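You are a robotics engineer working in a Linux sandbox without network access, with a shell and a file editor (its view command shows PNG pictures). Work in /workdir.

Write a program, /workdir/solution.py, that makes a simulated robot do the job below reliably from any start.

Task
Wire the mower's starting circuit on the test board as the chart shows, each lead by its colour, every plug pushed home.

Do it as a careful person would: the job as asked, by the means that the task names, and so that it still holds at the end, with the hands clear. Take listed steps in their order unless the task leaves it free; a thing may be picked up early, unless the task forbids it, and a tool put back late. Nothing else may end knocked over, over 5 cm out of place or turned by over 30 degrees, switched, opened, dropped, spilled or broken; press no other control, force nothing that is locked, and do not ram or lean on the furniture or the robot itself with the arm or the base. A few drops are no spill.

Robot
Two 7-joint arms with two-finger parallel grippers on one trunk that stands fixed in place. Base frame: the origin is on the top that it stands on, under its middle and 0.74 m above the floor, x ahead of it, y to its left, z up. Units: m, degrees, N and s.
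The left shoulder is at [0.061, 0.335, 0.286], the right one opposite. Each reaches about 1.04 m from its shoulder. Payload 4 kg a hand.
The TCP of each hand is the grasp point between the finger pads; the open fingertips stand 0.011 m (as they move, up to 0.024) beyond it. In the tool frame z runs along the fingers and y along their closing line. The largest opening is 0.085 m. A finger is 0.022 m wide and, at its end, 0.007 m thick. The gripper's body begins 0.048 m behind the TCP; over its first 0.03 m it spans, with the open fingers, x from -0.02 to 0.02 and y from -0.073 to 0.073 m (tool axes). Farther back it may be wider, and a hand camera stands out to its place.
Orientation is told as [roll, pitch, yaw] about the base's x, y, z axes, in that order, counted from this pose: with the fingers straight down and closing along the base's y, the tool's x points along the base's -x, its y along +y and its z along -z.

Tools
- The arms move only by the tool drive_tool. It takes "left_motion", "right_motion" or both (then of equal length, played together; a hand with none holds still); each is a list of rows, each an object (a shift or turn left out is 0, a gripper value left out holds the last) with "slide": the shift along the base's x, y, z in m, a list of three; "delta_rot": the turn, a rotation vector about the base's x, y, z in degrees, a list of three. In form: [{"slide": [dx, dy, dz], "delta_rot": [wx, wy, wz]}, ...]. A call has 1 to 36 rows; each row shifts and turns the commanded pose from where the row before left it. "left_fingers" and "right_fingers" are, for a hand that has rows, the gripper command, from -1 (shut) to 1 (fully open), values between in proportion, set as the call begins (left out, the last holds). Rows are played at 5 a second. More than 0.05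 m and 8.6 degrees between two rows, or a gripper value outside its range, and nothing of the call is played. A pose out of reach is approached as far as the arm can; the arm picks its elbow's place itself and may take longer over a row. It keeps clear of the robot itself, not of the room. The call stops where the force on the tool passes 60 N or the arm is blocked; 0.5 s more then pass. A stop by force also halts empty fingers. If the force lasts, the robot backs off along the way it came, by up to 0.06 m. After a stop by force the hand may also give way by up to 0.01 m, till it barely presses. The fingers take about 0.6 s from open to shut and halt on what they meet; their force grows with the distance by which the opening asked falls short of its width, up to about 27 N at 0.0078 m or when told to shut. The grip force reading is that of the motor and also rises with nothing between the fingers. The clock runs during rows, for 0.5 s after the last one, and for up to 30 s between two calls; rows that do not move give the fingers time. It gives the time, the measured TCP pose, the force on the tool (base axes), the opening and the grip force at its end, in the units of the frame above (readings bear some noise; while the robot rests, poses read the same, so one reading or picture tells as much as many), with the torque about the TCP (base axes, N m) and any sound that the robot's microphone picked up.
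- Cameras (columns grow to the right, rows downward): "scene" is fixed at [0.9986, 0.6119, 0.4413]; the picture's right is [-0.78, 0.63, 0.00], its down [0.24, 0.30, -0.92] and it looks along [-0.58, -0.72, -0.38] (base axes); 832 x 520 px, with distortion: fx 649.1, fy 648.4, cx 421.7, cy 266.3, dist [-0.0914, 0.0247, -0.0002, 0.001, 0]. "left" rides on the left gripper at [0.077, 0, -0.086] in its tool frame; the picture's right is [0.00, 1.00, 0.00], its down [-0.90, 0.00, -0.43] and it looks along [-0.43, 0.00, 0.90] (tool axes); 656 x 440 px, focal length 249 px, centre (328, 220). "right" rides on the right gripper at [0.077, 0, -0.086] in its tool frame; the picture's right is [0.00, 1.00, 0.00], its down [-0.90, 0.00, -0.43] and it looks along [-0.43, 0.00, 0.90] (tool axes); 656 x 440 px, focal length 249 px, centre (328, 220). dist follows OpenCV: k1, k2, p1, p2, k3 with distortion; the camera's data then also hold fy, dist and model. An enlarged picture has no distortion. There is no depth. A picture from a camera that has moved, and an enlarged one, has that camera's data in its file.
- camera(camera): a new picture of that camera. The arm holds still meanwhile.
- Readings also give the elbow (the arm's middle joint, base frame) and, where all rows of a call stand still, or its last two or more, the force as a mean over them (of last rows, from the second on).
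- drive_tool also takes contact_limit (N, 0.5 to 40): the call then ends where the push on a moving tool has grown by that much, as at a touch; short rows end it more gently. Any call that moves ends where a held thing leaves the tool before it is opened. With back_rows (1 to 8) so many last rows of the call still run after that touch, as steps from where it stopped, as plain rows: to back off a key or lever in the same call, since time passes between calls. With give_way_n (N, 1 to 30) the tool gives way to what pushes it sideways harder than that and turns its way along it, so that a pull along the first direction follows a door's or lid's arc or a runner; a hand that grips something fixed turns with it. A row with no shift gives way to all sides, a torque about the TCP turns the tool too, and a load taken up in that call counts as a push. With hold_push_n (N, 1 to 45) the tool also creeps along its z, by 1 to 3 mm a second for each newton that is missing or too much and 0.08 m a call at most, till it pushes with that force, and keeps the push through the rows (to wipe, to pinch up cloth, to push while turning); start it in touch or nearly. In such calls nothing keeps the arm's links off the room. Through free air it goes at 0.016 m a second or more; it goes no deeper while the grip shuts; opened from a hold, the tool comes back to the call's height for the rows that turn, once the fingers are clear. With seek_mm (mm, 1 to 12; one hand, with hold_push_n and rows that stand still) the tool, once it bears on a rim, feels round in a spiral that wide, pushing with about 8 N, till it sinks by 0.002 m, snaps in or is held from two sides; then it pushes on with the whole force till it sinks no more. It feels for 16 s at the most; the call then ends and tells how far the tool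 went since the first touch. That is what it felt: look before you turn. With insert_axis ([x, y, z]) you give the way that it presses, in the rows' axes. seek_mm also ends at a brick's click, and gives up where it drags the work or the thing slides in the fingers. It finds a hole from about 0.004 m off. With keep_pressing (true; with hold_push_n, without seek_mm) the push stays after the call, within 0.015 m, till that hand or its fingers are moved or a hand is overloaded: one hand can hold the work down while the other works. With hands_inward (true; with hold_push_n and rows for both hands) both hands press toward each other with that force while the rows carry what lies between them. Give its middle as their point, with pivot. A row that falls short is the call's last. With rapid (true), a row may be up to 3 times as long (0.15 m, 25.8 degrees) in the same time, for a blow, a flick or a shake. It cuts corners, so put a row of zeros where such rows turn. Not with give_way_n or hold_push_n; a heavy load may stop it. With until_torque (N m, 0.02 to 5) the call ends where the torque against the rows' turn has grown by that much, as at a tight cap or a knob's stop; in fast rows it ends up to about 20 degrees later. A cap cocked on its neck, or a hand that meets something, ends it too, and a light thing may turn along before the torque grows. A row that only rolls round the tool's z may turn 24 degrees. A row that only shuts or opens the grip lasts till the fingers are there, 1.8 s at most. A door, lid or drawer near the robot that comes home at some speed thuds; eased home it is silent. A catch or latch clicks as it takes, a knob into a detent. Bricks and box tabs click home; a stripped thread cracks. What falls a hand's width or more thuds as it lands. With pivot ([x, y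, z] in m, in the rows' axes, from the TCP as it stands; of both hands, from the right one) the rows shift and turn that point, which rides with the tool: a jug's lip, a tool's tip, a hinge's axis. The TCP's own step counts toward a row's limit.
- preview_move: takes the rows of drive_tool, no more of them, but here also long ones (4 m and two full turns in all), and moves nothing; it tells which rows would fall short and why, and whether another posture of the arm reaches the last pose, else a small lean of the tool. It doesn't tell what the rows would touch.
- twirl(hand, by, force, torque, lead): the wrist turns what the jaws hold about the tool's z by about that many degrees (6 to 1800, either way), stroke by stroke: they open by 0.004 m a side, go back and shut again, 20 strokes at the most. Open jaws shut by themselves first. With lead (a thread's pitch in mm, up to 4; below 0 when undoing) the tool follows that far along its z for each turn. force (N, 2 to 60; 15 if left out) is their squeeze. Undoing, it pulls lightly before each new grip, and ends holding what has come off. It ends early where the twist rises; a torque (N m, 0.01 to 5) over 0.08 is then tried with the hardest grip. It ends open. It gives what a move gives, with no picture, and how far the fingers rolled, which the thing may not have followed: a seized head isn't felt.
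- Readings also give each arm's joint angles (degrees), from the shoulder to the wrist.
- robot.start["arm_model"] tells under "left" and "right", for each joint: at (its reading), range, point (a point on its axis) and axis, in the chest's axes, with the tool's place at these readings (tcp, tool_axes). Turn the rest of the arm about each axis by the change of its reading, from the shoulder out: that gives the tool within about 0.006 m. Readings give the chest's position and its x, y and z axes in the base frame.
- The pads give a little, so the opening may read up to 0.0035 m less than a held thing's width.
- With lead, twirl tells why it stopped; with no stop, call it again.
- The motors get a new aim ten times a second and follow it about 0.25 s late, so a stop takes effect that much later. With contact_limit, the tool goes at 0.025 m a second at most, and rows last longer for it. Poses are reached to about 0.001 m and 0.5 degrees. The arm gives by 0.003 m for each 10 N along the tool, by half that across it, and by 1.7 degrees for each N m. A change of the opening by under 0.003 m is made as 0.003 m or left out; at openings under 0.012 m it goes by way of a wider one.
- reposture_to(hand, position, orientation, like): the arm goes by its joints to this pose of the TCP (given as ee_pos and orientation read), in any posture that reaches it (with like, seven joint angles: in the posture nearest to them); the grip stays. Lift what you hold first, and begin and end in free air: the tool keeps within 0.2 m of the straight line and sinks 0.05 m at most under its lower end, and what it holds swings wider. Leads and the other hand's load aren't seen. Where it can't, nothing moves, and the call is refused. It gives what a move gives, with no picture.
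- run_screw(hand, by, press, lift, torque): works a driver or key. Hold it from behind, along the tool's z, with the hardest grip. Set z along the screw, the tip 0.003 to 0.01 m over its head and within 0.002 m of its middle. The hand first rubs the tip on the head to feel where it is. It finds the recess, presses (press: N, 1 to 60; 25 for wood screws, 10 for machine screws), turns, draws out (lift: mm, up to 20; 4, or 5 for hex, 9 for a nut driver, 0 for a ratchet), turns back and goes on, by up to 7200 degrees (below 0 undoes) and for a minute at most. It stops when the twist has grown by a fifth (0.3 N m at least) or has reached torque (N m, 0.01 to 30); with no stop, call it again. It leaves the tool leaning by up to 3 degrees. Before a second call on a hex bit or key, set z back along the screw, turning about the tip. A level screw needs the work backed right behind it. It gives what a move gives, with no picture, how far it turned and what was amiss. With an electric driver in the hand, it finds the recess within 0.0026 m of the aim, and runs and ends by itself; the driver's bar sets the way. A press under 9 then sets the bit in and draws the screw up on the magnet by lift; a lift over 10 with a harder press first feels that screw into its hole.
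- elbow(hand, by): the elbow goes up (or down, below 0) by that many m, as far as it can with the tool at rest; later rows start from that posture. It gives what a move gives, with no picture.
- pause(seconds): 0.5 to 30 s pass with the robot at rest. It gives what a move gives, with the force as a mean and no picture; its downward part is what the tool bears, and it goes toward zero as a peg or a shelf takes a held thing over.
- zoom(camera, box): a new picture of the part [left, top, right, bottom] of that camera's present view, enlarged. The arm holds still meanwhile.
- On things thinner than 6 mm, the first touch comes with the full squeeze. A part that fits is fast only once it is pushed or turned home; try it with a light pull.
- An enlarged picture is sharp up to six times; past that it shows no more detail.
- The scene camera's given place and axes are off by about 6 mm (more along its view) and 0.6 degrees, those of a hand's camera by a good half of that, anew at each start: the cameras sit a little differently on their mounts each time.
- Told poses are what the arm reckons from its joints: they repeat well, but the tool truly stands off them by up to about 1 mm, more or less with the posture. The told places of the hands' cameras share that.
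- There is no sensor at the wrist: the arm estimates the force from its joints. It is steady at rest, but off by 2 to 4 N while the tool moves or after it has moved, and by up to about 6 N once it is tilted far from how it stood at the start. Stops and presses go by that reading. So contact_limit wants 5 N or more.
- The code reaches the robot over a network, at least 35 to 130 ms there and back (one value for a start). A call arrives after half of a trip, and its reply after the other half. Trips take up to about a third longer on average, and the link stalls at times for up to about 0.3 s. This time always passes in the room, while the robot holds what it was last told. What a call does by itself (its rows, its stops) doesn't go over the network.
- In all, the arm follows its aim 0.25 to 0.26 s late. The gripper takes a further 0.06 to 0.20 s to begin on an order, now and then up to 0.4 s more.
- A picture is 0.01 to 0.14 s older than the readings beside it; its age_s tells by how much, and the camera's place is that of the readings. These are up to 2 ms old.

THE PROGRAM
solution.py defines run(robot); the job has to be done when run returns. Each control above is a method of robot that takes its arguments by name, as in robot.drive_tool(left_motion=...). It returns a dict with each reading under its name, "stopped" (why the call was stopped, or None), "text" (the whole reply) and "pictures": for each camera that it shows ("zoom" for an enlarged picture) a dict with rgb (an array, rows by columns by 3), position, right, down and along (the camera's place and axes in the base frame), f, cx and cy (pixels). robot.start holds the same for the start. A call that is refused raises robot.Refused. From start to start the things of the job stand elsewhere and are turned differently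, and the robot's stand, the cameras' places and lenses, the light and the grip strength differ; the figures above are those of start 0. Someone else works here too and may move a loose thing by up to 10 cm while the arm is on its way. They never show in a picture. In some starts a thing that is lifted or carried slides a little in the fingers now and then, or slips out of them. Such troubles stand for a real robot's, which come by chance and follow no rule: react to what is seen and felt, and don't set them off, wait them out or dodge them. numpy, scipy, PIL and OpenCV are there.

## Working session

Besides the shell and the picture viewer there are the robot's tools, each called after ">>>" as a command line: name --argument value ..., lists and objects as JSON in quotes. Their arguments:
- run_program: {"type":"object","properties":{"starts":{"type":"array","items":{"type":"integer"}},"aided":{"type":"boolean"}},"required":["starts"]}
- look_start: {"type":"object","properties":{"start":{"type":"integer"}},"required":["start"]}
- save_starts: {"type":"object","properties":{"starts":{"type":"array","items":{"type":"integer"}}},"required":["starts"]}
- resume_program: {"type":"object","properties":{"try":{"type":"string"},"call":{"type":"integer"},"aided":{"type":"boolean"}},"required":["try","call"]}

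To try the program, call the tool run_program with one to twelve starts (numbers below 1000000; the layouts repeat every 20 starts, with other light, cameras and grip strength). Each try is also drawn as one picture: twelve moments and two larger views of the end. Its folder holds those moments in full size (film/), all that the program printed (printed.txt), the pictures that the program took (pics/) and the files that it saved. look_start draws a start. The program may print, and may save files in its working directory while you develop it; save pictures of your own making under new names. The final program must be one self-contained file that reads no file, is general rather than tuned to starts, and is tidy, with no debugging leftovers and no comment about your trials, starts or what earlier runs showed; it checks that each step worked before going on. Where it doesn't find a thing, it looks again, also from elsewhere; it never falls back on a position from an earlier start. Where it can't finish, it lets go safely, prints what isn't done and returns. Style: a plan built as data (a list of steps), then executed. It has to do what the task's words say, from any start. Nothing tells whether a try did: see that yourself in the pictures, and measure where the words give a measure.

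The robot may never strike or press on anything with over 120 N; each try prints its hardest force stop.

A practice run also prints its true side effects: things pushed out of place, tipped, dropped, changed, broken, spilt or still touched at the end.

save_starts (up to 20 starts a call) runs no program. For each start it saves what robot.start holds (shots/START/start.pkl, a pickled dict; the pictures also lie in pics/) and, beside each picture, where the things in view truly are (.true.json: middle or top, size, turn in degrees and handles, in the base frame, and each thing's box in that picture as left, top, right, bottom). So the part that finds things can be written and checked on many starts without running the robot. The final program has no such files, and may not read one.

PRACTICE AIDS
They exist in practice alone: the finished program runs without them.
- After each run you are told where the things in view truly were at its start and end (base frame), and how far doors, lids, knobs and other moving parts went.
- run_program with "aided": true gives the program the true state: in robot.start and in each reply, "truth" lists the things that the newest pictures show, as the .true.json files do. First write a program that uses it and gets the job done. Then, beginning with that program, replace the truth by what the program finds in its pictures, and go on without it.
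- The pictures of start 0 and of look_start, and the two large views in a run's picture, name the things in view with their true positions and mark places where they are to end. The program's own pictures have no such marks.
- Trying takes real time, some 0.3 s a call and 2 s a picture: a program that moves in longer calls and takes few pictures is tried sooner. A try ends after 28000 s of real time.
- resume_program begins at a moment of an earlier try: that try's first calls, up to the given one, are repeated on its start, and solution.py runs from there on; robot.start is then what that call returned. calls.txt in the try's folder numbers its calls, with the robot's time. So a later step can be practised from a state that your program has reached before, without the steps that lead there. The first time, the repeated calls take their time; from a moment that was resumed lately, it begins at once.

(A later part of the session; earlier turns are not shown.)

```bash
cd /workdir; cat src/e_touch.py
```

```text
# ---------------------------------------------------------------------------------------------
# Handling a plug
# ---------------------------------------------------------------------------------------------

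# Where the pin is tried, from where the hole is thought to be: away from the hand, and aside.
PECKS = 0.001 * np.array([(0, 0), (0, 0), (1.6, 0), (-1.6, 0), (0, 1.5), (0, -1.5), (3.2, 0), (-3.2, 0),
                          (1.8, 1.7), (-1.8, -1.7), (1.8, -1.7), (-1.8, 1.7), (4.8, 0), (-4.8, 0)])
CLEAR = 0.95  # the least score of a held plug that is believed however it sits
SHOULDER = PLUG_FACE + 0.013  # how high a plug's shoulder stands over its socket when it is home
NECK, BODY = 0.005, 0.0095  # the least openings of fingers that are shut on a plug's neck and on its body
GAUGE = 0.0085  # an opening that clears a plug's neck but not its body


class Grasp:
    """One hand's work on one plug, along a planned move."""

    def __init__(self, rig, move, colour):
        self.rig, self.room, self.move, self.hand, self.colour = rig, rig.room, move, move.hand, colour
        self.held = None  # the plug in the tool's frame
        self.least = 0.009  # the least opening of fingers that still hold it
        self.trail = []  # the joint angles by which it has been carried
        self.near = False  # whether the fingers may be round a plug
        self.weak = False  # whether the arm has given out in pushing

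    def plug(self):
        position, rotation = self.rig.pose(self.hand)
        return Plug(self.held.score, position + rotation @ self.held.middle, rotation @ self.held.axis)

    def picture(self, plug, margin):
        return self.rig.picture(self.hand, plug_ends(plug), margin)

    def is_clear(self, pose):
        return np.isfinite(self.room.hand_cost(self.hand, *pose, hand_balls(OPEN)))

    # ---- taking it ----

    def reach(self):
        """Brings the open fingers round the plug, and gives the plug."""
        rig, states = self.rig, self.move.states
        rig.go(self.hand, self.move.joints[0])
        plug = Plug(0, states[GRIPPED, :3], plug_frames(states[GRIPPED])[:, 0])
        if stands_up(states[GRIPPED]):
            self.near = True
            rig.drive(self.hand, [tool_poses(state) for state in states[1:GRIPPED]])
            if rig.drive(self.hand, [tool_poses(states[GRIPPED])], step=0.003, contact_limit=12)["stopped"]:
                raise Trouble("something is in the way to its plug")
            return plug
        plug, self.near = self.look_closely(plug), True
        return plug if self.descend(self.state_at(plug)) < 0.0025 else self.plough(plug)

    def look_closely(self, expected):
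        """Measures the lying plug from two places close by."""
        views = [self.picture(expected, 0.025)]
        self.rig.drive(self.hand, [tool_poses(self.move.states[1])])
        views.append(self.picture(expected, 0.025))
        spotted = [plug for view in views for plug in spot_near(view, self.colour, self.room.board, expected.middle, 0.012, 1)
                   if plug.axis @ expected.axis > 0.85 and plug.score > 0.56]
        plugs = [fit_plug(views, self.colour, plug, spin(2, bearing(plug.axis)), (0.004, 0.0015, 0.003, 0.1, 0.12))
                 for plug in spotted + [expected]]
        plug = max(plugs, key=lambda plug: plug.score - 8 * np.linalg.norm(plug.middle - expected.middle))
        note("close", [round(float(p.score), 2) for p in spotted], round(plug.score, 2), 1000 * (plug.middle - expected.middle))
        if plug.score < (0.22 if spotted else 0.5):
            raise Stuck("its plug isn't where it was seen")
        dev_compare(self, "lying", plug)
        if abs(state_of(plug)[4] - self.move.states[GRIPPED, 4]) > 7 * DEG:
            raise Askew(plug)
        return plug

    def state_at(self, plug):
        """The planned grip, fitted to the plug as it was measured."""
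        planned, state = self.move.states[GRIPPED], state_of(plug)
        yaw = state[3] + np.clip(wrap(planned[3] - state[3]), -14 * DEG, 14 * DEG)
        return np.r_[state[:2], max(state[2], PLUG_RADIUS), yaw, state[4], planned[5:]]

    def descend(self, state):
        """Lowers the hand into this state, and tells how high above it the fingers were stopped."""
        self.rig.drive(self.hand, [tool_poses(raised(state, height)) for height in (0.025, 0.016)])
        self.rig.drive(self.hand, [tool_poses(state)], step=0.0015, contact_limit=7)
        gap = (self.rig.pose(self.hand)[0] - tool_poses(state)[0])[2]
        note("   gap mm", 1000 * gap)
        return gap

    def plough(self, plug):
        """Where something lies close beside the plug: sets the fingers down further along and pushes it aside."""
        rig, hand, state = self.rig, self.hand, self.state_at(plug)
        for along in (0.028, 0.05, -0.04):
            landing = moved(state, along * heading(state[3]))
            if self.is_clear(tool_poses(landing)):
                rig.shift(hand, 0.015 * UP)
                if self.descend(landing) < 0.0025:
                    rig.drive(hand, [tool_poses(raised(state, 0.001))], step=0.002, contact_limit=10)
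                    plug = fit_plug([self.picture(plug, 0.015)], self.colour, plug, plug_frames(state), (0.005, 0.002, 0.001, 0.1, 0.03))
                    dev_compare(self, "ploughed", plug)
                    rig.drive(hand, [tool_poses(self.state_at(plug))], step=0.002, contact_limit=7)
                    return plug
        rig.shift(hand, 0.015 * UP)
        if self.descend(state) > 0.005:
            raise Stuck("there is no room for the fingers beside its plug")
        return plug

    def take(self):
        """Goes to the plug, grips it and lifts it."""
        self.lift(self.reach())
        self.trail = [self.rig.joints(self.hand)]

    def take_cord(self):
        """Goes to the cord behind the plug, grips it and lifts it."""
        rig, hand, states = self.rig, self.hand, self.move.states
        rig.go(hand, self.move.joints[0])
        self.near = True
        rig.drive(hand, [tool_poses(state) for state in states[1:GRIPPED]], contact_limit=12)
        if self.descend(states[GRIPPED]) > 0.005:
            raise Stuck("there is no room for the fingers beside its cord")
        rig.set_fingers(hand, 0.0)
        if abs(rig.opening(hand) - 0.0032) > 0.002:
            raise Stuck(f"the fingers shut to {rig.opening(hand):.4f} m, which isn't a cord alone")
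        self.held, self.least = Plug(0, FINGERTIP, UP), 0.001
        rig.shift(hand, UP * 0.04, step=0.005)
        self.trail = [rig.joints(hand)]

    def lift(self, plug):
        """Shuts the fingers on this plug and raises it, out of its socket if it stands in one."""
        rig, hand, pops = self.rig, self.hand, self.rig.sounds["pop"]
        rig.set_fingers(hand, 0.0)
        if rig.opening(hand) > 0.0135:  # a cord lies alongside: grip above it
            rig.set_fingers(hand, OPEN)
            rig.shift(hand, 0.0035 * UP)
            rig.set_fingers(hand, 0.0)
        if abs(rig.opening(hand) - 0.0118) > 0.0017:
            raise Stuck(f"the fingers shut to {rig.opening(hand):.4f} m, which isn't a plug alone")
        position, rotation = rig.pose(hand)
        in_plane = np.array([1, 0, 1])
        self.held = Plug(plug.score, (plug.middle - position) @ rotation * in_plane, unit(plug.axis @ rotation * in_plane))
        rig.shift(hand, UP * 0.04, step=0.005)
        if stands_up(state_of(plug)):
            rig.sounds["pop"] = pops
        self.measure()

    def check_hold(self):
        if self.rig.opening(self.hand) < self.least:
            self.held = None
            raise Trouble("its plug slipped out of the fingers")

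    def measure(self):
        """Makes sure of the plug in the fingers and measures how it sits there. Gives the picture."""
        self.check_hold()
        (position, rotation), expected = self.rig.pose(self.hand), self.plug()
        view = self.picture(expected, 0.01)
        dev_compare(self, "prior", expected)
        plug = fit_held(view, self.colour, expected, rotation[:, 1])
        dev_compare(self, "held", plug)
        dev_average(self, view, expected, plug)
        if plug.score > (0.87 if plug.axis @ expected.axis > np.cos(4 * DEG) else CLEAR):
            self.held = Plug(plug.score, (plug.middle - position) @ rotation, plug.axis @ rotation)
        return view

    # ---- carrying it ----

    def carry(self):
        """Carries the plug along the move, short of its last state."""
        for joints in self.move.joints[GRIPPED + 2:-1]:
            self.rig.hop(self.hand, joints)
            self.trail.append(joints)
            self.check_hold()

    def pose_for(self, middle, axis):
        """The tool's pose, turned least from its present one, that puts the held plug there."""
        rotation = self.rig.pose(self.hand)[1]
        rotation = Rotation.align_vectors(axis, rotation @ self.held.axis)[0].as_matrix() @ rotation
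        return middle - rotation @ self.held.middle, rotation

    def lower(self, state):
        """Lowers the plug, from just above, into this state or till it touches."""
        position, rotation = tool_poses(state)
        self.rig.drive(self.hand, [(position + 0.015 * UP, rotation)])
        self.rig.drive(self.hand, [(position + 0.001 * UP, rotation)], step=0.0015, contact_limit=7)
        self.held = None

    def put_back(self):
        """Takes the plug back the way it came; where that fails, sets it down where it is."""
        try:
            self.rig.shift(self.hand, 0.02 * UP)
            for joints in self.trail[::-1]:
                self.rig.hop(self.hand, joints)
            self.lower(self.move.states[GRIPPED])
        except Trouble:
            self.rig.shift(self.hand, -UP * (self.plug().middle[2] - PLUG_RADIUS), step=0.005, contact_limit=7)

    def let_go(self, upset):
        """Puts back what the hand still holds, opens the fingers and draws them back. After an upset, or if the lead
        seems to have caught on them, it shakes them free."""
        rig, hand, pops = self.rig, self.hand, self.rig.sounds["pop"]
        if self.held is not None:
            self.put_back()
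        if self.near:
            self.held, self.near = None, False
            rig.set_fingers(hand, OPEN)
            position, rotation = rig.pose(hand)
            poses = [(position - back * rotation[:, 2] + 0.01 * UP, rotation) for back in (0.03, 0.05, 0.07)]
            poses = poses[:1] + [pose for pose in poses[1:] if self.is_clear(pose)]
            stopped = rig.drive(hand, poses + [(poses[-1][0] + 0.05 * UP, rotation)], step=0.005, contact_limit=7)["stopped"]
            if upset or stopped or rig.sounds["pop"] > pops:
                note("SHAKE", upset, stopped)
                rig.shake_off(hand)

    # ---- plugging it in ----

    def depth(self, hole):
        return (hole - plug_ends(self.plug())[1])[2]

    def level_axes(self):
        """The level directions away from the hand and aside."""
        rotation = self.rig.pose(self.hand)[1]
        return np.array([unit(rotation[:, 2] * [1, 1, 0]), rotation[:, 1]])

    def sight_hole(self, socket):
        """Holds the plug upright over the socket and measures it. Gives where the camera shows the hole,
        and whether it shows another lead's cord on the socket; a yellow one wouldn't show on brass."""
        hole = self.room.socket(socket)
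        self.rig.drive(self.hand, [self.pose_for(hole + UP * (PLUG_TIP + HOVER), -UP)])
        self.measure()
        view = self.rig.picture(self.hand, hole, 0.015)
        seen, score = find_socket(view, hole)
        colours = set(COLOURS) - {"black", self.colour, "yellow" if "solenoid" in socket else None}
        disc = hole + 0.002 * UP + np.linspace(0.002, 0.007, 6)[:, None, None] * heading(np.arange(24) * 15 * DEG)
        cord = max(np.percentile(cord_gauge(view, colour, hole, 0)(disc), 92) for colour in colours)
        note("socket", round(score, 2), 1000 * (seen - hole), "cord", cord)
        return seen if score > 0.3 else hole, cord > 0.25

    def sweep(self, hole):
        """Pushes a cord off the socket with the pin, which goes round it as widely as there is room."""
        rig, hand = self.rig, self.hand
        position, rotation = self.pose_for(hole + UP * (PLUG_TIP + 0.0015), -UP)
        balls = np.r_[hand_balls(OPEN), [[*self.held.middle + PLUG_FACE * self.held.axis, 0.01]]]
        places = position + heading(np.arange(13) * 30 * DEG)[:, None] * np.linspace(0, 0.03, 6)[:, None]
        clear = np.cumprod(np.isfinite(self.room.hand_cost(hand, places, rotation, balls)), 1)
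        rig.drive(hand, [(position, rotation)], step=0.002, contact_limit=6)
        rig.drive(hand, [(way[count], rotation) for way, count in zip(places, clear[:, 1:].sum(1))], step=0.005, contact_limit=8)
        note("swept", clear.sum(1))
        rig.shift(hand, HOVER * UP)

    def is_in(self, hole):
        """Whether the pin is in the hole: the arm tells so, and the plug hasn't merely given way in the fingers."""
        if self.depth(hole) < 0.0055:
            return False
        held, bare = self.held, find_socket(self.measure(), hole)[1] > 0.66
        note("   in?", not bare, 1000 * self.depth(hole), np.degrees(np.arccos(-self.plug().axis[2])))
        if bare or self.depth(hole) < 0.003 or -self.plug().axis[2] < np.cos(9 * DEG):
            return False
        self.held = held
        return True

    def press(self, force, travel):
        """Presses down with this force, giving way to side loads, till a plug snaps home or the hand has sunk by
        travel or sinks no more; then eases off. Tells whether it snapped."""
        rig, hand = self.rig, self.hand
        start, rest, snaps = rig.pose(hand)[0], rig.force(hand), rig.sounds["snap"]
        aim, sunk = start.copy(), []
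        for _ in range(8):
            load, position = rig.force(hand) - rest, rig.pose(hand)[0]
            sunk.append(start[2] - position[2])
            note("      load", load, 1000 * (position - start), rig.opening(hand))
            stalled = len(sunk) > 3 and sunk[-1] - sunk[-3] < 0.0004 and load[2] > 0.8 * force
            if rig.sounds["snap"] > snaps or sunk[-1] > travel or stalled:
                break
            give = np.clip((position[2] - aim[2] + 0.003) / (max(load[2], 0) + 3), 0.0003, 0.001)
            step = np.r_[0.0003 * np.clip(load[:2], -8, 8), -np.clip(give * (force - load[2]), 0, min(0.009, travel + 0.004))]
            aim += step
            if rig.nudge(hand, step):
                aim, self.weak = rig.pose(hand)[0], True
                break
        rig.nudge(hand, rig.pose(hand)[0] - aim)
        note("   pressed", force, "snap" if rig.sounds["snap"] > snaps else "-", rig.force(hand) - rest)
        return rig.sounds["snap"] > snaps

    def enter(self, socket, sweep):
        """Lines the plug up over the socket and feels for the hole till the pin is in. Gives where the hole is."""
        rig, hand, (hole, covered) = self.rig, self.hand, self.sight_hole(socket)
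        for count, offset in enumerate(PECKS @ self.level_axes()):
            if count == (0 if sweep else 6) or covered:
                self.sweep(hole)
                hole, covered = self.sight_hole(socket)[0], False
            rig.settle(hand, self.pose_for(hole + offset + UP * (PLUG_TIP + 0.003), -UP))
            rig.shift(hand, -UP * 0.012, step=0.0008, contact_limit=7)
            note("peck", 1000 * offset, "depth", 1000 * self.depth(hole))
            if 0 < self.depth(hole) < 0.006:
                self.press(10, 0.007 - self.depth(hole))
            if self.is_in(hole):
                return np.r_[(self.plug().middle + hole)[:2] / 2, self.room.socket(socket)[2]]
            self.check_hold()
            rig.shift(hand, UP * (0.005 + max(self.depth(hole), 0)), step=0.004)
            self.measure()
            if count >= 4 and self.held.score < CLEAR:  # the plug may have turned in the fingers unseen
                break
        raise Trouble(f"the hole of {socket} wasn't found")

    def push_in(self, hole):
        """Pushes the held plug on, if there is room for the hand, and leaves it to its socket. Tells whether it snapped."""
        (position, rotation), left = self.rig.pose(self.hand), PLUG_TIP - PLUG_FACE - self.depth(hole)
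        self.held = None
        room = self.room.hand_cost(self.hand, position - left * UP, rotation, hand_balls(2 * PLUG_RADIUS))
        return bool(np.isfinite(room)) and self.press(22, left + 0.002)

    def pinch(self, hole, height, opening):
        """Closes the fingers on the plug in the hole, down to this height over where its shoulder is when it is home.
        Gives the width of what they feel."""
        rig, hand, rotation = self.rig, self.hand, self.rig.pose(self.hand)[1]
        corner = FINGERTIP - [PAD_HALF * np.sign(rotation[2, 0]), 0, 0]
        place = hole + UP * (SHOULDER + height + 0.0036 * rotation[2, 2])  # the pads end short of the fingertips
        rig.set_fingers(hand, OPEN)
        rig.settle(hand, (place + 0.0025 * self.level_axes()[0] - rotation @ corner, rotation))
        force = rig.set_fingers(hand, opening)[f"{hand}_finger_force"]
        note("   pinch", rig.opening(hand), force)
        return rig.opening(hand) if force > 4 else 0.0

    def feels_plug(self, hole):
        return self.pinch(hole, -0.005, GAUGE) > BODY

    def gauge(self, hole):
        """Feels, just over where its shoulder should be, how the plug stands in the hole: "home" or "proud"."""
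        return "proud" if self.pinch(hole, 0.0012, GAUGE) > BODY else "home"

    def push_home(self, hole, snapped):
        """Pushes the plug that stands in the hole by its neck, till it has snapped and feels home.
        Tells how it stands: "home", "proud" or "gone"."""
        outcome = self.gauge(hole) if snapped else "proud"
        for force in (32, 42):
            if outcome == "proud" and not self.weak:
                if self.pinch(hole, 0.0075, 0.0) < NECK:
                    return self.gauge(hole) if self.feels_plug(hole) else "gone"
                if self.press(force, 0.009) or snapped:
                    return self.gauge(hole)
        return outcome

    def twist(self, strokes):
        """Turns the standing plug stroke by stroke, each as far as the move says."""
        for opening, state in strokes * [(0.0, self.move.states[-1]), (OPEN, self.move.states[GRIPPED])]:
            self.rig.set_fingers(self.hand, opening)
            self.rig.drive(self.hand, [tool_poses(state)], contact_limit=12)
            note("twist", self.rig.opening(self.hand), self.rig.force(self.hand))

    def pull_out(self, hole, pose):
        """Grips the plug in the hole again, with the tool in this pose, and lifts it out."""
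        self.rig.set_fingers(self.hand, OPEN)
        self.rig.drive(self.hand, [pose], step=0.002, contact_limit=8)
        self.lift(Plug(0, hole + UP * (PLUG_FACE + 0.004), -UP))
```

```bash
cd /workdir; sed -n 270,410p src/f_job.py
```

```text
                rest = later.trailing(state_of(mate))
                dragged = np.linalg.norm(rest[:3] - mate.middle)
                gap = box_distance(relative(self.room.board, rest[:3]), *BOARD_BOXES[0][:2])
                cost = min(later.ease(rest, last), 5) + 15 * dragged + 12 * crowding(max(gap - 0.02, 0), 0.05)
                planner = self.planner(colour, None if mate is plug else state_of(mate))
                tasks.append((state_of(plug), socket, planner, cost + planner.chance(1)[0]))
        return sorted(tasks, key=lambda task: task[3])

    def advance(self, colour, plugs):
        """Puts one more plug of the lead into its socket, or lays it where that can be done. Tells which."""
        least, move, socket = np.inf, NO_MOVE, None
        tasks = self.tasks(colour, plugs)
        for direct, toll, floor in ((True, 0.0, 1.0), (False, 1.0, 4.5)):
            for state, name, planner, later in tasks:
                if later + floor < least:
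                    option = planner.to_socket(state, name) if direct else planner.to_spot(state, name)
                    note("   option", name, direct, round(later, 1), round(option.cost, 1), option.hand)
                    if option.cost + later + toll < least:
                        least, move, socket = option.cost + later + toll, option, name if direct else None
        if least > 12 + 6 * self.layouts[colour] and not self.seated(colour):
            self.lay_out(colour, plugs)
            return False
        if move.hand is None:
            self.tow(colour, plugs[0])
            return False
        with self.grasp(move, colour) as grasp:
            grasp.take()
            grasp.carry()
            if socket is None:
                self.lay_down(grasp)
            else:
                self.seat(grasp, socket)
        dev_seated(self, grasp, socket)
        return socket is not None

    def lay_down(self, grasp):
        end = grasp.move.states[-1]
        grasp.lower(end)
        self.sightings[grasp.colour] = [Plug(1, end[:3] - back * heading(end[3]), heading(end[3])) for back in (0, 0.1)]

    def tow(self, colour, plug):
        """Takes a plug that can't be gripped by the cord behind it, and lays it where it can."""
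        rig, room, views = self.rig, self.room, []
        outward = bearing(plug.middle - placed(room.board, np.clip(relative(room.board, plug.middle), -0.08, 0.08)))
        stretch = plug.middle - 0.05 * plug.axis + grid([-0.04, 0.04], [-0.04, 0.04], [0.07])
        for side, slant in np.radians([(0, 10), (60, 45), (-60, 45)]):
            hand = rig.look_at(np.r_[stretch, plug_ends(plug)], 0.25, toward=spin(2, outward + side) @ spin(1, slant) @ UP)
            views.append(rig.picture(hand, np.r_[stretch, plug_ends(plug)], 0.04))
        pieces = [piece for piece in trace_cord(views, colour, plug, room.board) if piece.middle[2] > 0.01]
        handles = [raised(state_of(piece), -0.004) for piece in pieces if not stands_up(state_of(piece))]
        note("handles", [dev_state(handle) for handle in handles])
        if not handles:
            raise Stuck("neither its plug nor its cord can be gripped")
        socket = next(name for name in self.wiring[colour] if name not in room.plugged)
        planner = self.planner(colour, self.partner_of(colour, socket))
        with self.grasp(planner.to_spot(state_of(plug), socket, handles), colour) as grasp:
            grasp.take_cord()
            grasp.carry()
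            self.lay_down(grasp)

    def seat(self, grasp, socket):
        """Plugs the held plug in. Where it won't go home, it is pulled out and the socket is swept of cords;
        where the arm is too weak, it is left for another push."""
        for _ in range(2):
            hole = grasp.enter(socket, socket in self.blocked)
            pose, self.outcomes[socket] = grasp.pose_for(hole + UP * (PLUG_FACE + 0.004), -UP), "proud"
            outcome = grasp.push_home(hole, grasp.push_in(hole))
            dev_scan(grasp, hole)
            if outcome == "gone":
                raise Trouble(f"its plug isn't felt in {socket}")
            if outcome == "home" or grasp.weak:
                self.blocked.discard(socket)
                return self.record(socket, outcome)
            self.blocked.add(socket)
            grasp.pull_out(hole, pose)
            self.record(socket, "gone")
        raise Trouble(f"its plug doesn't go home in {socket}")

    def mend(self, colour, socket):
        """Feels a plug that may not be home and pushes it again. If that doesn't do, it draws the plug out."""
        planner, hole = self.planner(colour, self.partner_of(colour, socket)), self.room.socket(socket)
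        with self.handling(socket), self.grasp(planner.to_standing(socket), colour) as grasp:
            grasp.reach()
            self.outcomes[socket] = grasp.push_home(hole, self.outcomes[socket] == "unsure") if grasp.feels_plug(hole) else "gone"
        if self.outcomes[socket] == "proud":
            self.blocked.add(socket)
            self.draw_out(colour, socket)

    def draw_out(self, colour, socket):
        """Pulls the plug out of this socket and lays it on the table, with the whole lead if that is loose."""
        state, planner = upright(self.room.socket(socket)), self.planner(colour, self.partner_of(colour, socket))
        with self.handling(socket):
            move = planner.to_spot(state, socket) if planner.anchored else planner.lay_out(state, self.wiring[colour])
            with self.grasp(move, colour) as grasp:
                self.doubt(socket)
                grasp.take()
                self.outcomes[socket] = "gone"
                grasp.carry()
                self.lay_down(grasp)

    def lay_out(self, colour, known):
        """Lifts the whole lead by a plug that can be reached and lays it out on bare table."""
        self.layouts[colour] += 1
        for socket in self.seated(colour):
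            return self.draw_out(colour, socket)
        plugs, planner = known or self.locate(colour), self.planner(colour, None)
        move = best_move(planner.lay_out(state_of(plug), self.wiring[colour]) for plug in plugs)
        if move.hand is None:
            return self.tow(colour, plugs[self.layouts[colour] % len(plugs)])
        with self.grasp(move, colour) as grasp:
            grasp.take()
            grasp.carry()
            self.lay_down(grasp)

    # ---- finishing ----

    def cords_near(self, foot, colours):
        """Looks from all round at an arm's column, and tells which of these cords come near its turning part."""
        rig, room = self.rig, self.room
        front = bearing(min((room.socket(name) - foot for name in SOCKETS), key=np.linalg.norm))
        radius, angle, height = grid(np.arange(0.052, CORD_ROOM, 0.003), span(120 * DEG, 2 * DEG), np.arange(0.13, 0.27, 0.002)).T
        points = foot + radius[:, None] * heading(front + angle) + height[:, None] * UP
        least, sights = np.full((len(colours), len(points)), np.inf), 0
        for side in np.radians([75, 25, -25, -75]):
            facing = foot + CORD_ROOM * heading(front + side + span(1.2, 0.6))[:, None] + np.outer([0.11, 0.17, 0.23], UP)
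            try:
                hand = rig.look_at(facing.reshape(-1, 3), 0.28, toward=unit(heading(front + side) + 0.8 * UP))
            except Trouble:
                continue
            view = rig.picture(hand, facing.reshape(-1, 3), 0.03)
            seen, gauges = room.in_sight(view, hand, points), [cord_gauge(view, colour, points.mean(0), 0.0015) for colour in colours]
            least = np.minimum(least, [np.where(seen, gauge(points), np.inf) for gauge in gauges])
            sights = sights + seen
        found = (least > 0.25) & (sights >= 3)
        note("near", {c: (radius[row].min().round(3), int(row.sum()), points[row][0].round(3)) for c, row in zip(colours, found) if row.any()}, (sights >= 3).mean())
        return [colour for colour, row in zip(colours, found) if row.any()]

    def dress(self, hand):
        """Where a cord leans on this arm's column, swings it away by turning its plugs in their sockets."""
        room, foot = self.room, self.rig.arms[hand].shoulder * [1, 1, 0]
        colours = [colour for colour in COLOURS if colour != "black" and self.is_done(colour) and self.length(colour) > sum(
```

```bash
cd /workdir; cat src/c_arm.py src/d_rig.py
```

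```text
# ---------------------------------------------------------------------------------------------
# The arms and the room they move in
# ---------------------------------------------------------------------------------------------

SWIVELS = span(75 * DEG, 15 * DEG)  # the elbow's places round the line from shoulder to wrist
JOINT_WEIGHTS = np.array([1.0, 1.0, 0.7, 1.0, 0.5, 0.7, 0.3])
REST = np.radians([70, 15, 0, 70, 0, 95, 0])  # high up and out to the arm's own side
FINGERTIP, PAD_HALF = np.array([0.0, 0.0, 0.024]), 0.011
DOWNWARD = np.diag([1.0, -1.0, -1.0])  # the tool's axes with the fingers down and the camera toward x


def hand_balls(opening):
    """Balls that fill the hand, as rows of x, y, z and radius in the tool's frame."""
    gap = opening / 2
    paired = [(0.007, gap + 0.004, 0.019, 0.005), (-0.007, gap + 0.004, 0.019, 0.005),
              (0, gap + 0.003, 0.003, 0.012), (0, gap + 0.004, -0.012, 0.013), (0, gap + 0.016, -0.032, 0.019),
              (0, 0.049, -0.058, 0.02), (0, 0.051, -0.08, 0.02), (0, 0.02, -0.07, 0.025), (0, 0.02, -0.095, 0.027),
              (0.057, 0.03, -0.158, 0.026)]
    single = [(-0.043, 0, -0.095, 0.02), (-0.043, 0, -0.115, 0.02), (0.05, 0, -0.11, 0.02), (0.081, 0, -0.102, 0.023),
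              (0.057, 0, -0.158, 0.026), (0, 0, -0.125, 0.044), (0, 0, -0.16, 0.048), (0, 0, -0.21, 0.052),
              (0, 0, -0.26, 0.052), (0, 0, -0.31, 0.056)]
    return np.concatenate([paired, np.multiply(paired, [1, -1, 1, 1]), single])


def carried(position, rotation, points):
    """Points of the tool's frame in the base frame, for one or many poses of the tool."""
    return position[..., None, :] + points @ transposed(rotation)


def crowding(clearance, wanted):
    """The cost of having less clearance than wanted; none at all is ruled out."""
    return np.where(clearance < 0, np.inf, (np.maximum(wanted - clearance, 0) / wanted) ** 2)


def cheapest(costs, count):
    """The indices of the few least costs that are finite."""
    order = np.argsort(costs)[:count]
    return order[np.isfinite(costs[order])]


class Arm:
    """An arm's joints, from the robot's own model."""

    def __init__(self, start, hand):
        model, chest, middle = start["arm_model"][hand], np.array(start["chest axes"]), start["chest position"]
        self.at, self.limits = np.radians(model["at"]), np.radians(model["range"]).T
        self.limits[0, 3] = 12 * DEG  # an arm stretched further can't be steered
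        self.pivots, self.axes = model["point"] @ chest + middle, unit(model["axis"] @ chest)
        self.tcp, self.tool = model["tcp"] @ chest + middle, (model["tool_axes"] @ chest).T
        tcp, _, pivots, axes = self.forward(np.zeros(7))
        self.signs = np.sign(axes.sum(1))
        self.shoulder = np.r_[pivots[0, :2], pivots[1, 2]]
        self.upper, self.fore, self.wrist = np.diff(np.r_[pivots[1::2, 2], tcp[2]])
        self.offsets = np.diff(pivots[[0, 2, 4], 1])
        self.rest = REST * self.signs * [np.sign(self.shoulder[1]), 1, 1, 1, 1, 1, 1]

    def forward(self, joints):
        """The tool's position and rotation and the joints' pivots and axes at these joint angles."""
        rotation, shift, pivots, axes = np.eye(3), np.zeros(joints.shape[:-1] + (3,)), [], []
        for i in range(7):
            pivots.append(rotation @ self.pivots[i] + shift)
            axes.append(rotation @ self.axes[i] + 0 * shift)
            turn = Rotation.from_rotvec(np.reshape(joints[..., i] - self.at[i], (-1, 1)) * self.axes[i])
            rotation = rotation @ turn.as_matrix().reshape(joints.shape[:-1] + (3, 3))
            shift = pivots[-1] - rotation @ self.pivots[i]
        return rotation @ self.tcp + shift, rotation @ self.tool, np.stack(pivots, -2), np.stack(axes, -2)

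    def postures(self, position, rotation):
        """For each tool pose, the joint angles, elbow and wrist for every swivel and both flips of the wrist."""
        aim = way = (position - self.wrist * rotation[..., 2] - self.shoulder)[..., None, :]
        for _ in range(3):
            reach = np.linalg.norm(way, axis=-1, keepdims=True)
            along = way / reach
            above = unit(UP - along * along[..., 2:])
            outward = np.cos(SWIVELS)[:, None] * above + np.sin(SWIVELS)[:, None] * np.cross(along, above)
            cosine = np.clip((self.upper ** 2 + reach ** 2 - self.fore ** 2) / (2 * self.upper * reach), -1, 1)
            upper = cosine * along + np.sqrt(1 - cosine ** 2) * outward
            side = np.where((upper * aim)[..., :2].sum(-1) < 0, -1, 1)
            angles = [bearing(upper * side[..., None]), side * np.arccos(np.clip(upper[..., 2], -1, 1))]
            first = spin(2, angles[0]) @ spin(1, angles[1])
            fore = turned(transposed(first), unit(way - self.upper * upper))
            angles += [bearing(fore), np.arccos(fore[..., 2])]
            second = first @ spin(2, angles[2]) @ spin(1, angles[3])
            way = aim - self.offsets[0] * first[..., 1] - self.offsets[1] * second[..., 1]
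        rest = transposed(second) @ (rotation * [-1, -1, 1])[..., None, :, :]
        angles += [bearing(rest[..., 2]), np.arccos(np.clip(rest[..., 2, 2], -1, 1)),
                   np.arctan2(rest[..., 2, 1], -rest[..., 2, 0])]
        joints = np.stack(angles, -1)
        flipped = wrap(joints * [1, 1, 1, 1, 1, -1, 1] + [0, 0, 0, 0, np.pi, 0, np.pi])
        joints = np.concatenate([joints, flipped], -2) * self.signs
        return joints, self.shoulder + self.upper * upper, self.shoulder + aim

    def strain(self, joints):
        """The cost of joint angles near their limits."""
        margin = np.minimum(joints - self.limits[0], self.limits[1] - joints)
        return crowding(margin - 3 * DEG, 15 * DEG).sum(-1)

    def capsules(self, joints):
        """The arm above its shoulder as capsules: one end, the other, radius."""
        tcp, _, pivots, _ = self.forward(joints)
        return [(pivots[1], pivots[3], 0.06), (pivots[3], pivots[5], 0.06), (pivots[5], tcp, 0.1)]


class Room:
    """What the arms have to keep clear of."""

    def __init__(self, arms):
        self.board = self.chart = None
        self.plugged = set()  # the sockets that hold a plug
        self.posts = [(arm.shoulder * [1, 1, 0], arm.shoulder, 0.05) for arm in arms.values()]
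        self.posts += [(np.zeros(3), np.array([-0.2, 0, 1.0]), 0.035), (np.zeros(3), np.array([0.04, 0, 0.08]), 0.05)]
        self.arms = {hand: arm.capsules(arm.rest) for hand, arm in arms.items()}

    def socket(self, name):
        return placed(self.board, SOCKETS[name])

    def tall_things(self, points, hand, own_base=True):
        """The distance from the robot's other parts, from the chart and from the unseen room behind the robot."""
        posts = [post for name, post in zip(HANDS + (None, None), self.posts) if own_base or name != hand]
        posts += self.arms[other(hand)]
        distance = np.min([segment_distance(points, a, b) - radius for a, b, radius in posts], 0)
        distance = np.minimum(distance, box_distance(points, (-9, -9, -9), (-0.07, 9, 0.27)))
        if self.chart is not None:
            local = relative(self.chart, points)
            top = CHART_HEIGHT * np.sin(CHART_SLOPE)
            body = box_distance(local, (-CHART_DEPTH, -CHART_HALF_WIDTH, -9), (0, CHART_HALF_WIDTH, top))
            face = local[..., 0] * np.sin(CHART_SLOPE) + local[..., 2] * np.cos(CHART_SLOPE)
            distance = np.minimum(distance, np.maximum(body, face) - 0.005)
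        return distance

    def in_sight(self, view, hand, points):
        """Which of the points the picture shows with neither the board, the chart nor the robot before them."""
        seen = view.shows(points)
        shown = points[seen]
        sights = shown + np.array([0, 0.04, 0.1, 0.2, 0.35, 0.5, 0.65])[:, None, None] * (view.eye - shown)
        seen[seen] = ~hidden_by_board(self.board, view.eye, shown) & (self.tall_things(sights, hand) > 0).all(0)
        return seen

    def low_things(self, points):
        """The distance from the board and the plugs in it, with the rise of their cords."""
        distance = np.full(points.shape[:-1], 0.05)
        if self.board is not None:
            local = relative(self.board, points)
            near = (np.abs(local) < [0.2, 0.3, 0.26]).all(-1)
            local = local[near]
            distances = [box_distance(local, low, high) for low, high, _ in BOARD_BOXES]
            for name in self.plugged:
                foot = np.array(SOCKETS[name])
                distances.append(segment_distance(local, foot, foot + UP * 0.055) - 0.007)
            distance[near] = np.minimum(np.min(distances, 0), 0.05)
        return distance

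    def hand_cost(self, hand, position, rotation, balls, wanted=0.015):
        """The cost of the hand's nearness to things, at each of the tool's poses."""
        centres, radii = carried(position, rotation, balls[:, :3]), balls[:, 3]
        low = np.minimum(self.low_things(centres), np.where(radii > 0.015, centres[..., 2], 1)) - radii
        low = np.where(low + radii < 0.05, low, 1)
        tall = self.tall_things(centres, hand) - radii
        return crowding(low.min(-1), wanted) + crowding(tall.min(-1), 0.04)

    def link_cost(self, hand, shoulder, elbow, wrist):
        """The cost of the upper arm's and the forearm's nearness to things."""
        points = [shoulder + t * (elbow - shoulder) for t in (0.6, 1.0)]
        points += [elbow + t * (wrist - elbow) for t in (0.25, 0.5, 0.75)]
        points = np.stack(points, -2)
        clearance = np.minimum(self.tall_things(points, hand, own_base=False), points[..., 2] - 0.15)
        return crowding(clearance.min(-1) - 0.055, 0.05)


def other(hand):
    return HANDS[1 - HANDS.index(hand)]


# ---------------------------------------------------------------------------------------------
# Moving and looking
# ---------------------------------------------------------------------------------------------

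class Rig:
    """The robot, with what it last told and what is known of its cameras and its room."""

    def __init__(self, robot):
        self.robot, self.told = robot, dict(robot.start)
        self.arms = {hand: Arm(robot.start, hand) for hand in HANDS}
        self.room = Room(self.arms)
        self.mounts = {hand: np.zeros(6) for hand in HANDS}
        self.random = np.random.default_rng(0)
        self.sounds = Counter()  # what the microphone has picked up: plugs snap home and pop out
        self.lenses = {}  # each hand's camera, placed in the tool's frame
        for hand in HANDS:
            picture, (position, rotation) = robot.start["pictures"][hand], self.pose(hand)
            self.lenses[hand] = {**picture, "position": (picture["position"] - position) @ rotation,
                                 **{name: picture[name] @ rotation for name in ("right", "down", "along")}}

    def call(self, name, **arguments):
        try:
            reply = getattr(self.robot, name)(**arguments)
        except self.robot.Refused as refusal:
            raise Trouble(f"{name} was refused: {refusal}") from refusal
        self.told.update(reply)
        self.sounds.update(sound for sound in ("snap", "pop") if sound in str(reply.get("heard")))
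        return reply

    def pose(self, hand):
        turn = Rotation.from_euler("xyz", self.told[f"{hand}_orientation"], degrees=True)
        return np.array(self.told[f"{hand}_ee_pos"]), turn.as_matrix() * [-1, 1, -1]

    def joints(self, hand):
        return np.radians(self.told[f"{hand}_joint angles"])

    def opening(self, hand):
        return self.told[f"{hand}_opening"]

    def force(self, hand):
        return np.array(self.told[f"{hand}_ft_force"])

    # ---- straight moves ----

    def drive(self, hand, poses, step=0.02, opening=None, **options):
        """Moves the tool straight through these poses, by at most step a row."""
        (position, rotation), rows = self.pose(hand), []
        for goal, aim in poses:
            shift, turn = goal - position, Rotation.from_matrix(aim @ rotation.T).as_rotvec(degrees=True)
            count = int(max(np.linalg.norm(shift) / step, np.linalg.norm(turn) / 7)) + 1
            rows += [{"slide": (shift / count).tolist(), "delta_rot": (turn / count).tolist()}] * count
            position, rotation = goal, aim
        if opening is not None:
            options[f"{hand}_fingers"] = opening / 0.0425 - 1
        for first in range(0, len(rows), 36):
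            reply = self.call("drive_tool", **{f"{hand}_motion": rows[first:first + 36]}, **options)
            if reply["stopped"]:
                break
        return reply

    def settle(self, hand, pose):
        """Brings the tool to this pose from above, and makes good what it then misses by."""
        position, rotation = pose
        self.drive(hand, [(position + 0.002 * UP, rotation), pose], step=0.004)
        for _ in range(2):
            if np.linalg.norm(self.pose(hand)[0] - position) > 0.0006:
                self.drive(hand, [pose])
        note("   settle mm", 1000 * (self.pose(hand)[0] - position))

    def shift(self, hand, by, **options):
        position, rotation = self.pose(hand)
        return self.drive(hand, [(position + by, rotation)], **options)

    def nudge(self, hand, by):
        """Shifts the tool's aim, which may lie inside what it presses on, and waits for the force to settle.
        Tells whether the arm was stopped, which puts its aim back where the tool is."""
        count = min(int(np.linalg.norm(by) / 0.0015) + 1, 33)
        rows = [{"slide": (by / count).tolist()}] * count + [{}] * 3
        return bool(self.call("drive_tool", **{f"{hand}_motion": rows})["stopped"])

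    def set_fingers(self, hand, opening):
        return self.call("drive_tool", **{f"{hand}_motion": [{}] * 3, f"{hand}_fingers": opening / 0.0425 - 1})

    def shake_off(self, hand):
        """Turns the fingers down and opens them wide, so that a lead that has caught on them slides off."""
        position, rotation = self.pose(hand)
        down = Rotation.align_vectors(-UP, rotation[:, 2])[0].as_matrix() @ rotation
        for height in (0.0, 0.03, 0.06, 0.1):
            place = position + (rotation - down) @ FINGERTIP + height * UP
            if place[2] > 0.08 and self.room.hand_cost(hand, place, down, hand_balls(WIDE)) < 0.5:
                self.drive(hand, [(position + height * UP, rotation)], contact_limit=12)
                self.drive(hand, [(place, down)], contact_limit=12)
                self.set_fingers(hand, WIDE)
                break
        self.shift(hand, 0.06 * UP, contact_limit=12)
        self.set_fingers(hand, OPEN)

    # ---- moves by the joints ----

    def hop(self, hand, joints):
        """A short move by the joints."""
        position, rotation, _, _ = self.arms[hand].forward(joints)
        orientation = Rotation.from_matrix(rotation * [-1, 1, -1]).as_euler("xyz", degrees=True)
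        reply = self.call("reposture_to", hand=hand, position=position.tolist(), orientation=orientation.tolist(),
                          like=np.degrees(joints).tolist())
        if reply["stopped"]:
            raise Snagged(f"the {hand} arm was held up on its way")
        if np.linalg.norm(self.pose(hand)[0] - position) > 0.01:
            raise Trouble(f"the {hand} arm didn't get there")

    def travel(self, hand, goal):
        """Takes the empty hand to these joint angles by a way that keeps high and clear of things."""
        arm, start, room = self.arms[hand], self.joints(hand), copy.copy(self.room)
        if np.abs(goal - start).max() < DEG:
            return
        room.arms = {name: self.arms[name].capsules(self.joints(name)) for name in HANDS}
        balls, times = hand_balls(self.opening(hand)), np.linspace(0, 1, 51)
        straight, bulge = start + times[:, None] * (goal - start), np.interp(times, [0, 0.12, 0.88, 1], [0, 1, 1, 0])

        def costs(detours):
            ways = straight + bulge[:, None] * detours[:, None]
            position, rotation, pivots, _ = arm.forward(ways)
            lowest = (carried(position, rotation, balls[:, :3])[..., 2] - balls[:, 3]).min(-1)
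            cost = room.hand_cost(hand, position, rotation, balls, 0.03) + 0.2 * arm.strain(ways)
            cost += room.link_cost(hand, arm.shoulder, pivots[..., 3, :], pivots[..., 5, :])
            cost += (np.maximum(0.26 - lowest, 0) / 0.12) ** 2  # the cords arch that high
            cost = np.where(np.cumprod(np.isinf(cost), 1), 3, np.minimum(cost, 1e4))  # a tight start may be left
            return cost.mean(1) + 0.3 * np.linalg.norm(detours, axis=1) + 0.1 * detours.any(1)

        detours = self.random.normal(size=(90, 7)) * self.random.uniform(0, 0.6, (90, 1))
        detours[:5] = np.outer([0, 0.1, 0.2, 0.35, 0.5], [0, -1, 0, 0, 0, 0.5, 0])
        for spread in (0.15, 0.06, 0):
            cost = costs(detours)
            best = detours[np.argsort(cost)[:4]]
            detours = np.r_[best, np.repeat(best, 10, 0) + self.random.normal(size=(40, 7)) * spread]
        if cost.min() > 100:
            raise Trouble(f"no clear way for the {hand} arm")
        way = straight + bulge[:, None] * best[0]
        corners = way[[0, 6, 44, 50]] if best[0].any() else way[[0, 50]]
        stops = [start]
        for a, b in zip(corners, corners[1:]):
            count = int(np.max(np.abs(b - a) * [1, 1, 1, 1, 0.8, 0.8, 0.4]) / (40 * DEG)) + 1
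            stops += list(np.linspace(a, b, count + 1)[1:])
        for last, joints in zip(stops, stops[1:]):
            try:
                self.hop(hand, joints)
            except Snagged:
                self.hop(hand, last)
                self.shake_off(hand)
                raise

    def park(self, hand):
        if np.abs(self.joints(hand) - self.arms[hand].rest).max() > 10 * DEG:
            self.travel(hand, self.arms[hand].rest)

    def go(self, hand, goal):
        """Brings this hand to the joint angles, with the other one out of its way."""
        self.park(other(hand))
        self.travel(hand, goal)

    def rate(self, hand, position, rotation, cost, start=None, effort=0.0):
        """For ways of the tool (poses along the second axis) with costs so far: their costs with the
        arm's share, and the joint angles along each. effort weighs the move from start to the first pose."""
        arm, chosen = self.arms[hand], np.isfinite(cost)
        cost, result = cost.copy(), np.zeros(position.shape[:2] + (7,))
        if not chosen.any():
            return cost, result
        joints, elbow, wrist = arm.postures(position[chosen], rotation[chosen])
        toll = arm.strain(joints) + np.tile(self.room.link_cost(hand, arm.shoulder, elbow, wrist) + 0.3 * SWIVELS ** 2, 2)
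        toll /= np.sqrt(position.shape[1])
        total, links = toll[:, 0], []
        if start is not None:
            total = total + effort * np.linalg.norm((joints[:, 0] - start) * JOINT_WEIGHTS, axis=-1)
        for k in range(1, position.shape[1]):
            change = joints[:, k, :, None] - joints[:, k - 1, None]
            steps = total[:, None] + 0.5 * ((change * JOINT_WEIGHTS) ** 2).sum(-1)
            steps[np.abs(change).max(-1) > 70 * DEG] = np.inf
            links.append(steps.argmin(-1))
            total = steps.min(-1) + toll[:, k]
        rows, picks = np.arange(len(total)), [total.argmin(1)]
        for link in links[::-1]:
            picks.insert(0, link[rows, picks[0]])
        cost[chosen] += total.min(1)
        result[chosen] = joints[rows[:, None], np.arange(len(picks)), np.array(picks).T]
        return cost, result

    # ---- pictures ----

    def lens_shows(self, hand, points):
        """Which of the points the hand's camera would show now."""
        (position, rotation), lens = self.pose(hand), View(self.lenses[hand], self.mounts[hand])
        lens.cover_with(hand_balls(self.opening(hand)))
        return lens.shows((points - position) @ rotation)

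    def picture(self, hand, points=None, margin=0.0):
        """A picture from the hand's camera; with points, one enlarged on them and a margin in metres."""
        if points is None:
            picture = self.call("camera", camera=hand)["pictures"][hand]
        else:
            position, rotation = self.pose(hand)
            lens, local = View(self.lenses[hand], self.mounts[hand]), (np.atleast_2d(points) - position) @ rotation
            pixels = np.clip(lens.project(local), 0, lens.size)
            margin = margin * lens.focal[0] / np.linalg.norm(local.mean(0) - lens.eye)
            size = lens.size * np.clip(((np.ptp(pixels, axis=0) + 2 * margin) / lens.size).max(), 1 / 6, 1)
            corner = np.clip((pixels.min(0) + pixels.max(0) - size) / 2, 0, lens.size - size)
            picture = self.call("zoom", camera=hand, box=np.r_[corner, corner + size].tolist())["pictures"]["zoom"]
        (position, rotation), lens = self.pose(hand), self.lenses[hand]  # the camera is placed as the tool is told
        picture = {**picture, "position": position + rotation @ lens["position"],
                   **{name: rotation @ lens[name] for name in ("right", "down", "along")}}
        view, balls = View(picture, self.mounts[hand]), hand_balls(self.opening(hand))
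        balls[:, :3] = carried(position, rotation, balls[:, :3])
        links = self.room.posts + [link for name in HANDS for link in self.arms[name].capsules(self.joints(name))[:2]]
        view.cover_with(np.concatenate([balls] + [np.linspace([*a, r], [*b, r], 16) for a, b, r in links]))
        return view

    def look_at(self, points, distance, hands=HANDS, toward=UP, unlike=()):
        """Puts a hand's camera where it sees the points from about that far and from that side, turned
        well away from the rotations in unlike. Tells which hand."""
        slants = np.r_[[[0, 0]], grid(np.radians([15, 30, 45]), np.arange(8) * 45 * DEG)]
        slant, side, roll = np.c_[np.repeat(slants, 12, 0), np.tile(np.arange(12) * 30 * DEG, len(slants))].T
        facing = spin(2, bearing(toward)) @ spin(1, np.arccos(toward[2])) @ spin(2, side) @ spin(1, slant)
        rotation = facing @ spin(2, roll - side) @ spin(1, -10 * DEG) @ DOWNWARD  # the fingers hide the picture's foot
        eyes = points.mean(0) + distance * facing[..., 2]
        base = 2.5 * slant ** 2
        if self.room.board is not None:
            base += 4 * np.array([hidden_by_board(self.room.board, eye, points).mean() for eye in eyes])
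        for earlier in unlike:
            base += 3 * np.maximum(1.5 - Rotation.from_matrix(rotation @ earlier.T).magnitude(), 0)
        sights, options = points + np.linspace(0.15, 0.9, 8)[:, None, None, None] * (eyes[:, None] - points), []
        for hand in hands:
            lens, balls = View(self.lenses[hand], self.mounts[hand]), hand_balls(self.opening(hand))
            position = eyes - turned(rotation, lens.eye)
            pixels = lens.project((points - position[:, None]) @ rotation)
            cost = base + 4 * np.mean(~lens.inside(pixels, 8) | (pixels[..., 1] > 0.54 * lens.size[1]), 1)
            hidden = (self.room.tall_things(sights, hand) < 0.012).any(0)
            cost += 5 * hidden.mean(1)
            cost += self.room.hand_cost(hand, position, rotation, balls, 0.04)
            cost += (np.maximum(0.2 - position[:, 2], 0) / 0.05) ** 2
            cost, joints = self.rate(hand, position[:, None], rotation[:, None], cost, self.joints(hand), 0.25)
            for i in cheapest(cost, 60):
                own = [segment_distance(sights[:, i], a, b) < r + 0.012 for a, b, r in self.arms[hand].capsules(joints[i, 0])[:2]]
                options.append((cost[i] + 5 * np.mean(np.any(own, (0, 1)) & ~hidden[i]), hand, joints[i, 0]))
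        if not options:
            raise Trouble("no arm can look there")
        _, hand, joints = min(options, key=lambda option: option[0])
        self.go(hand, joints)
        return hand
```

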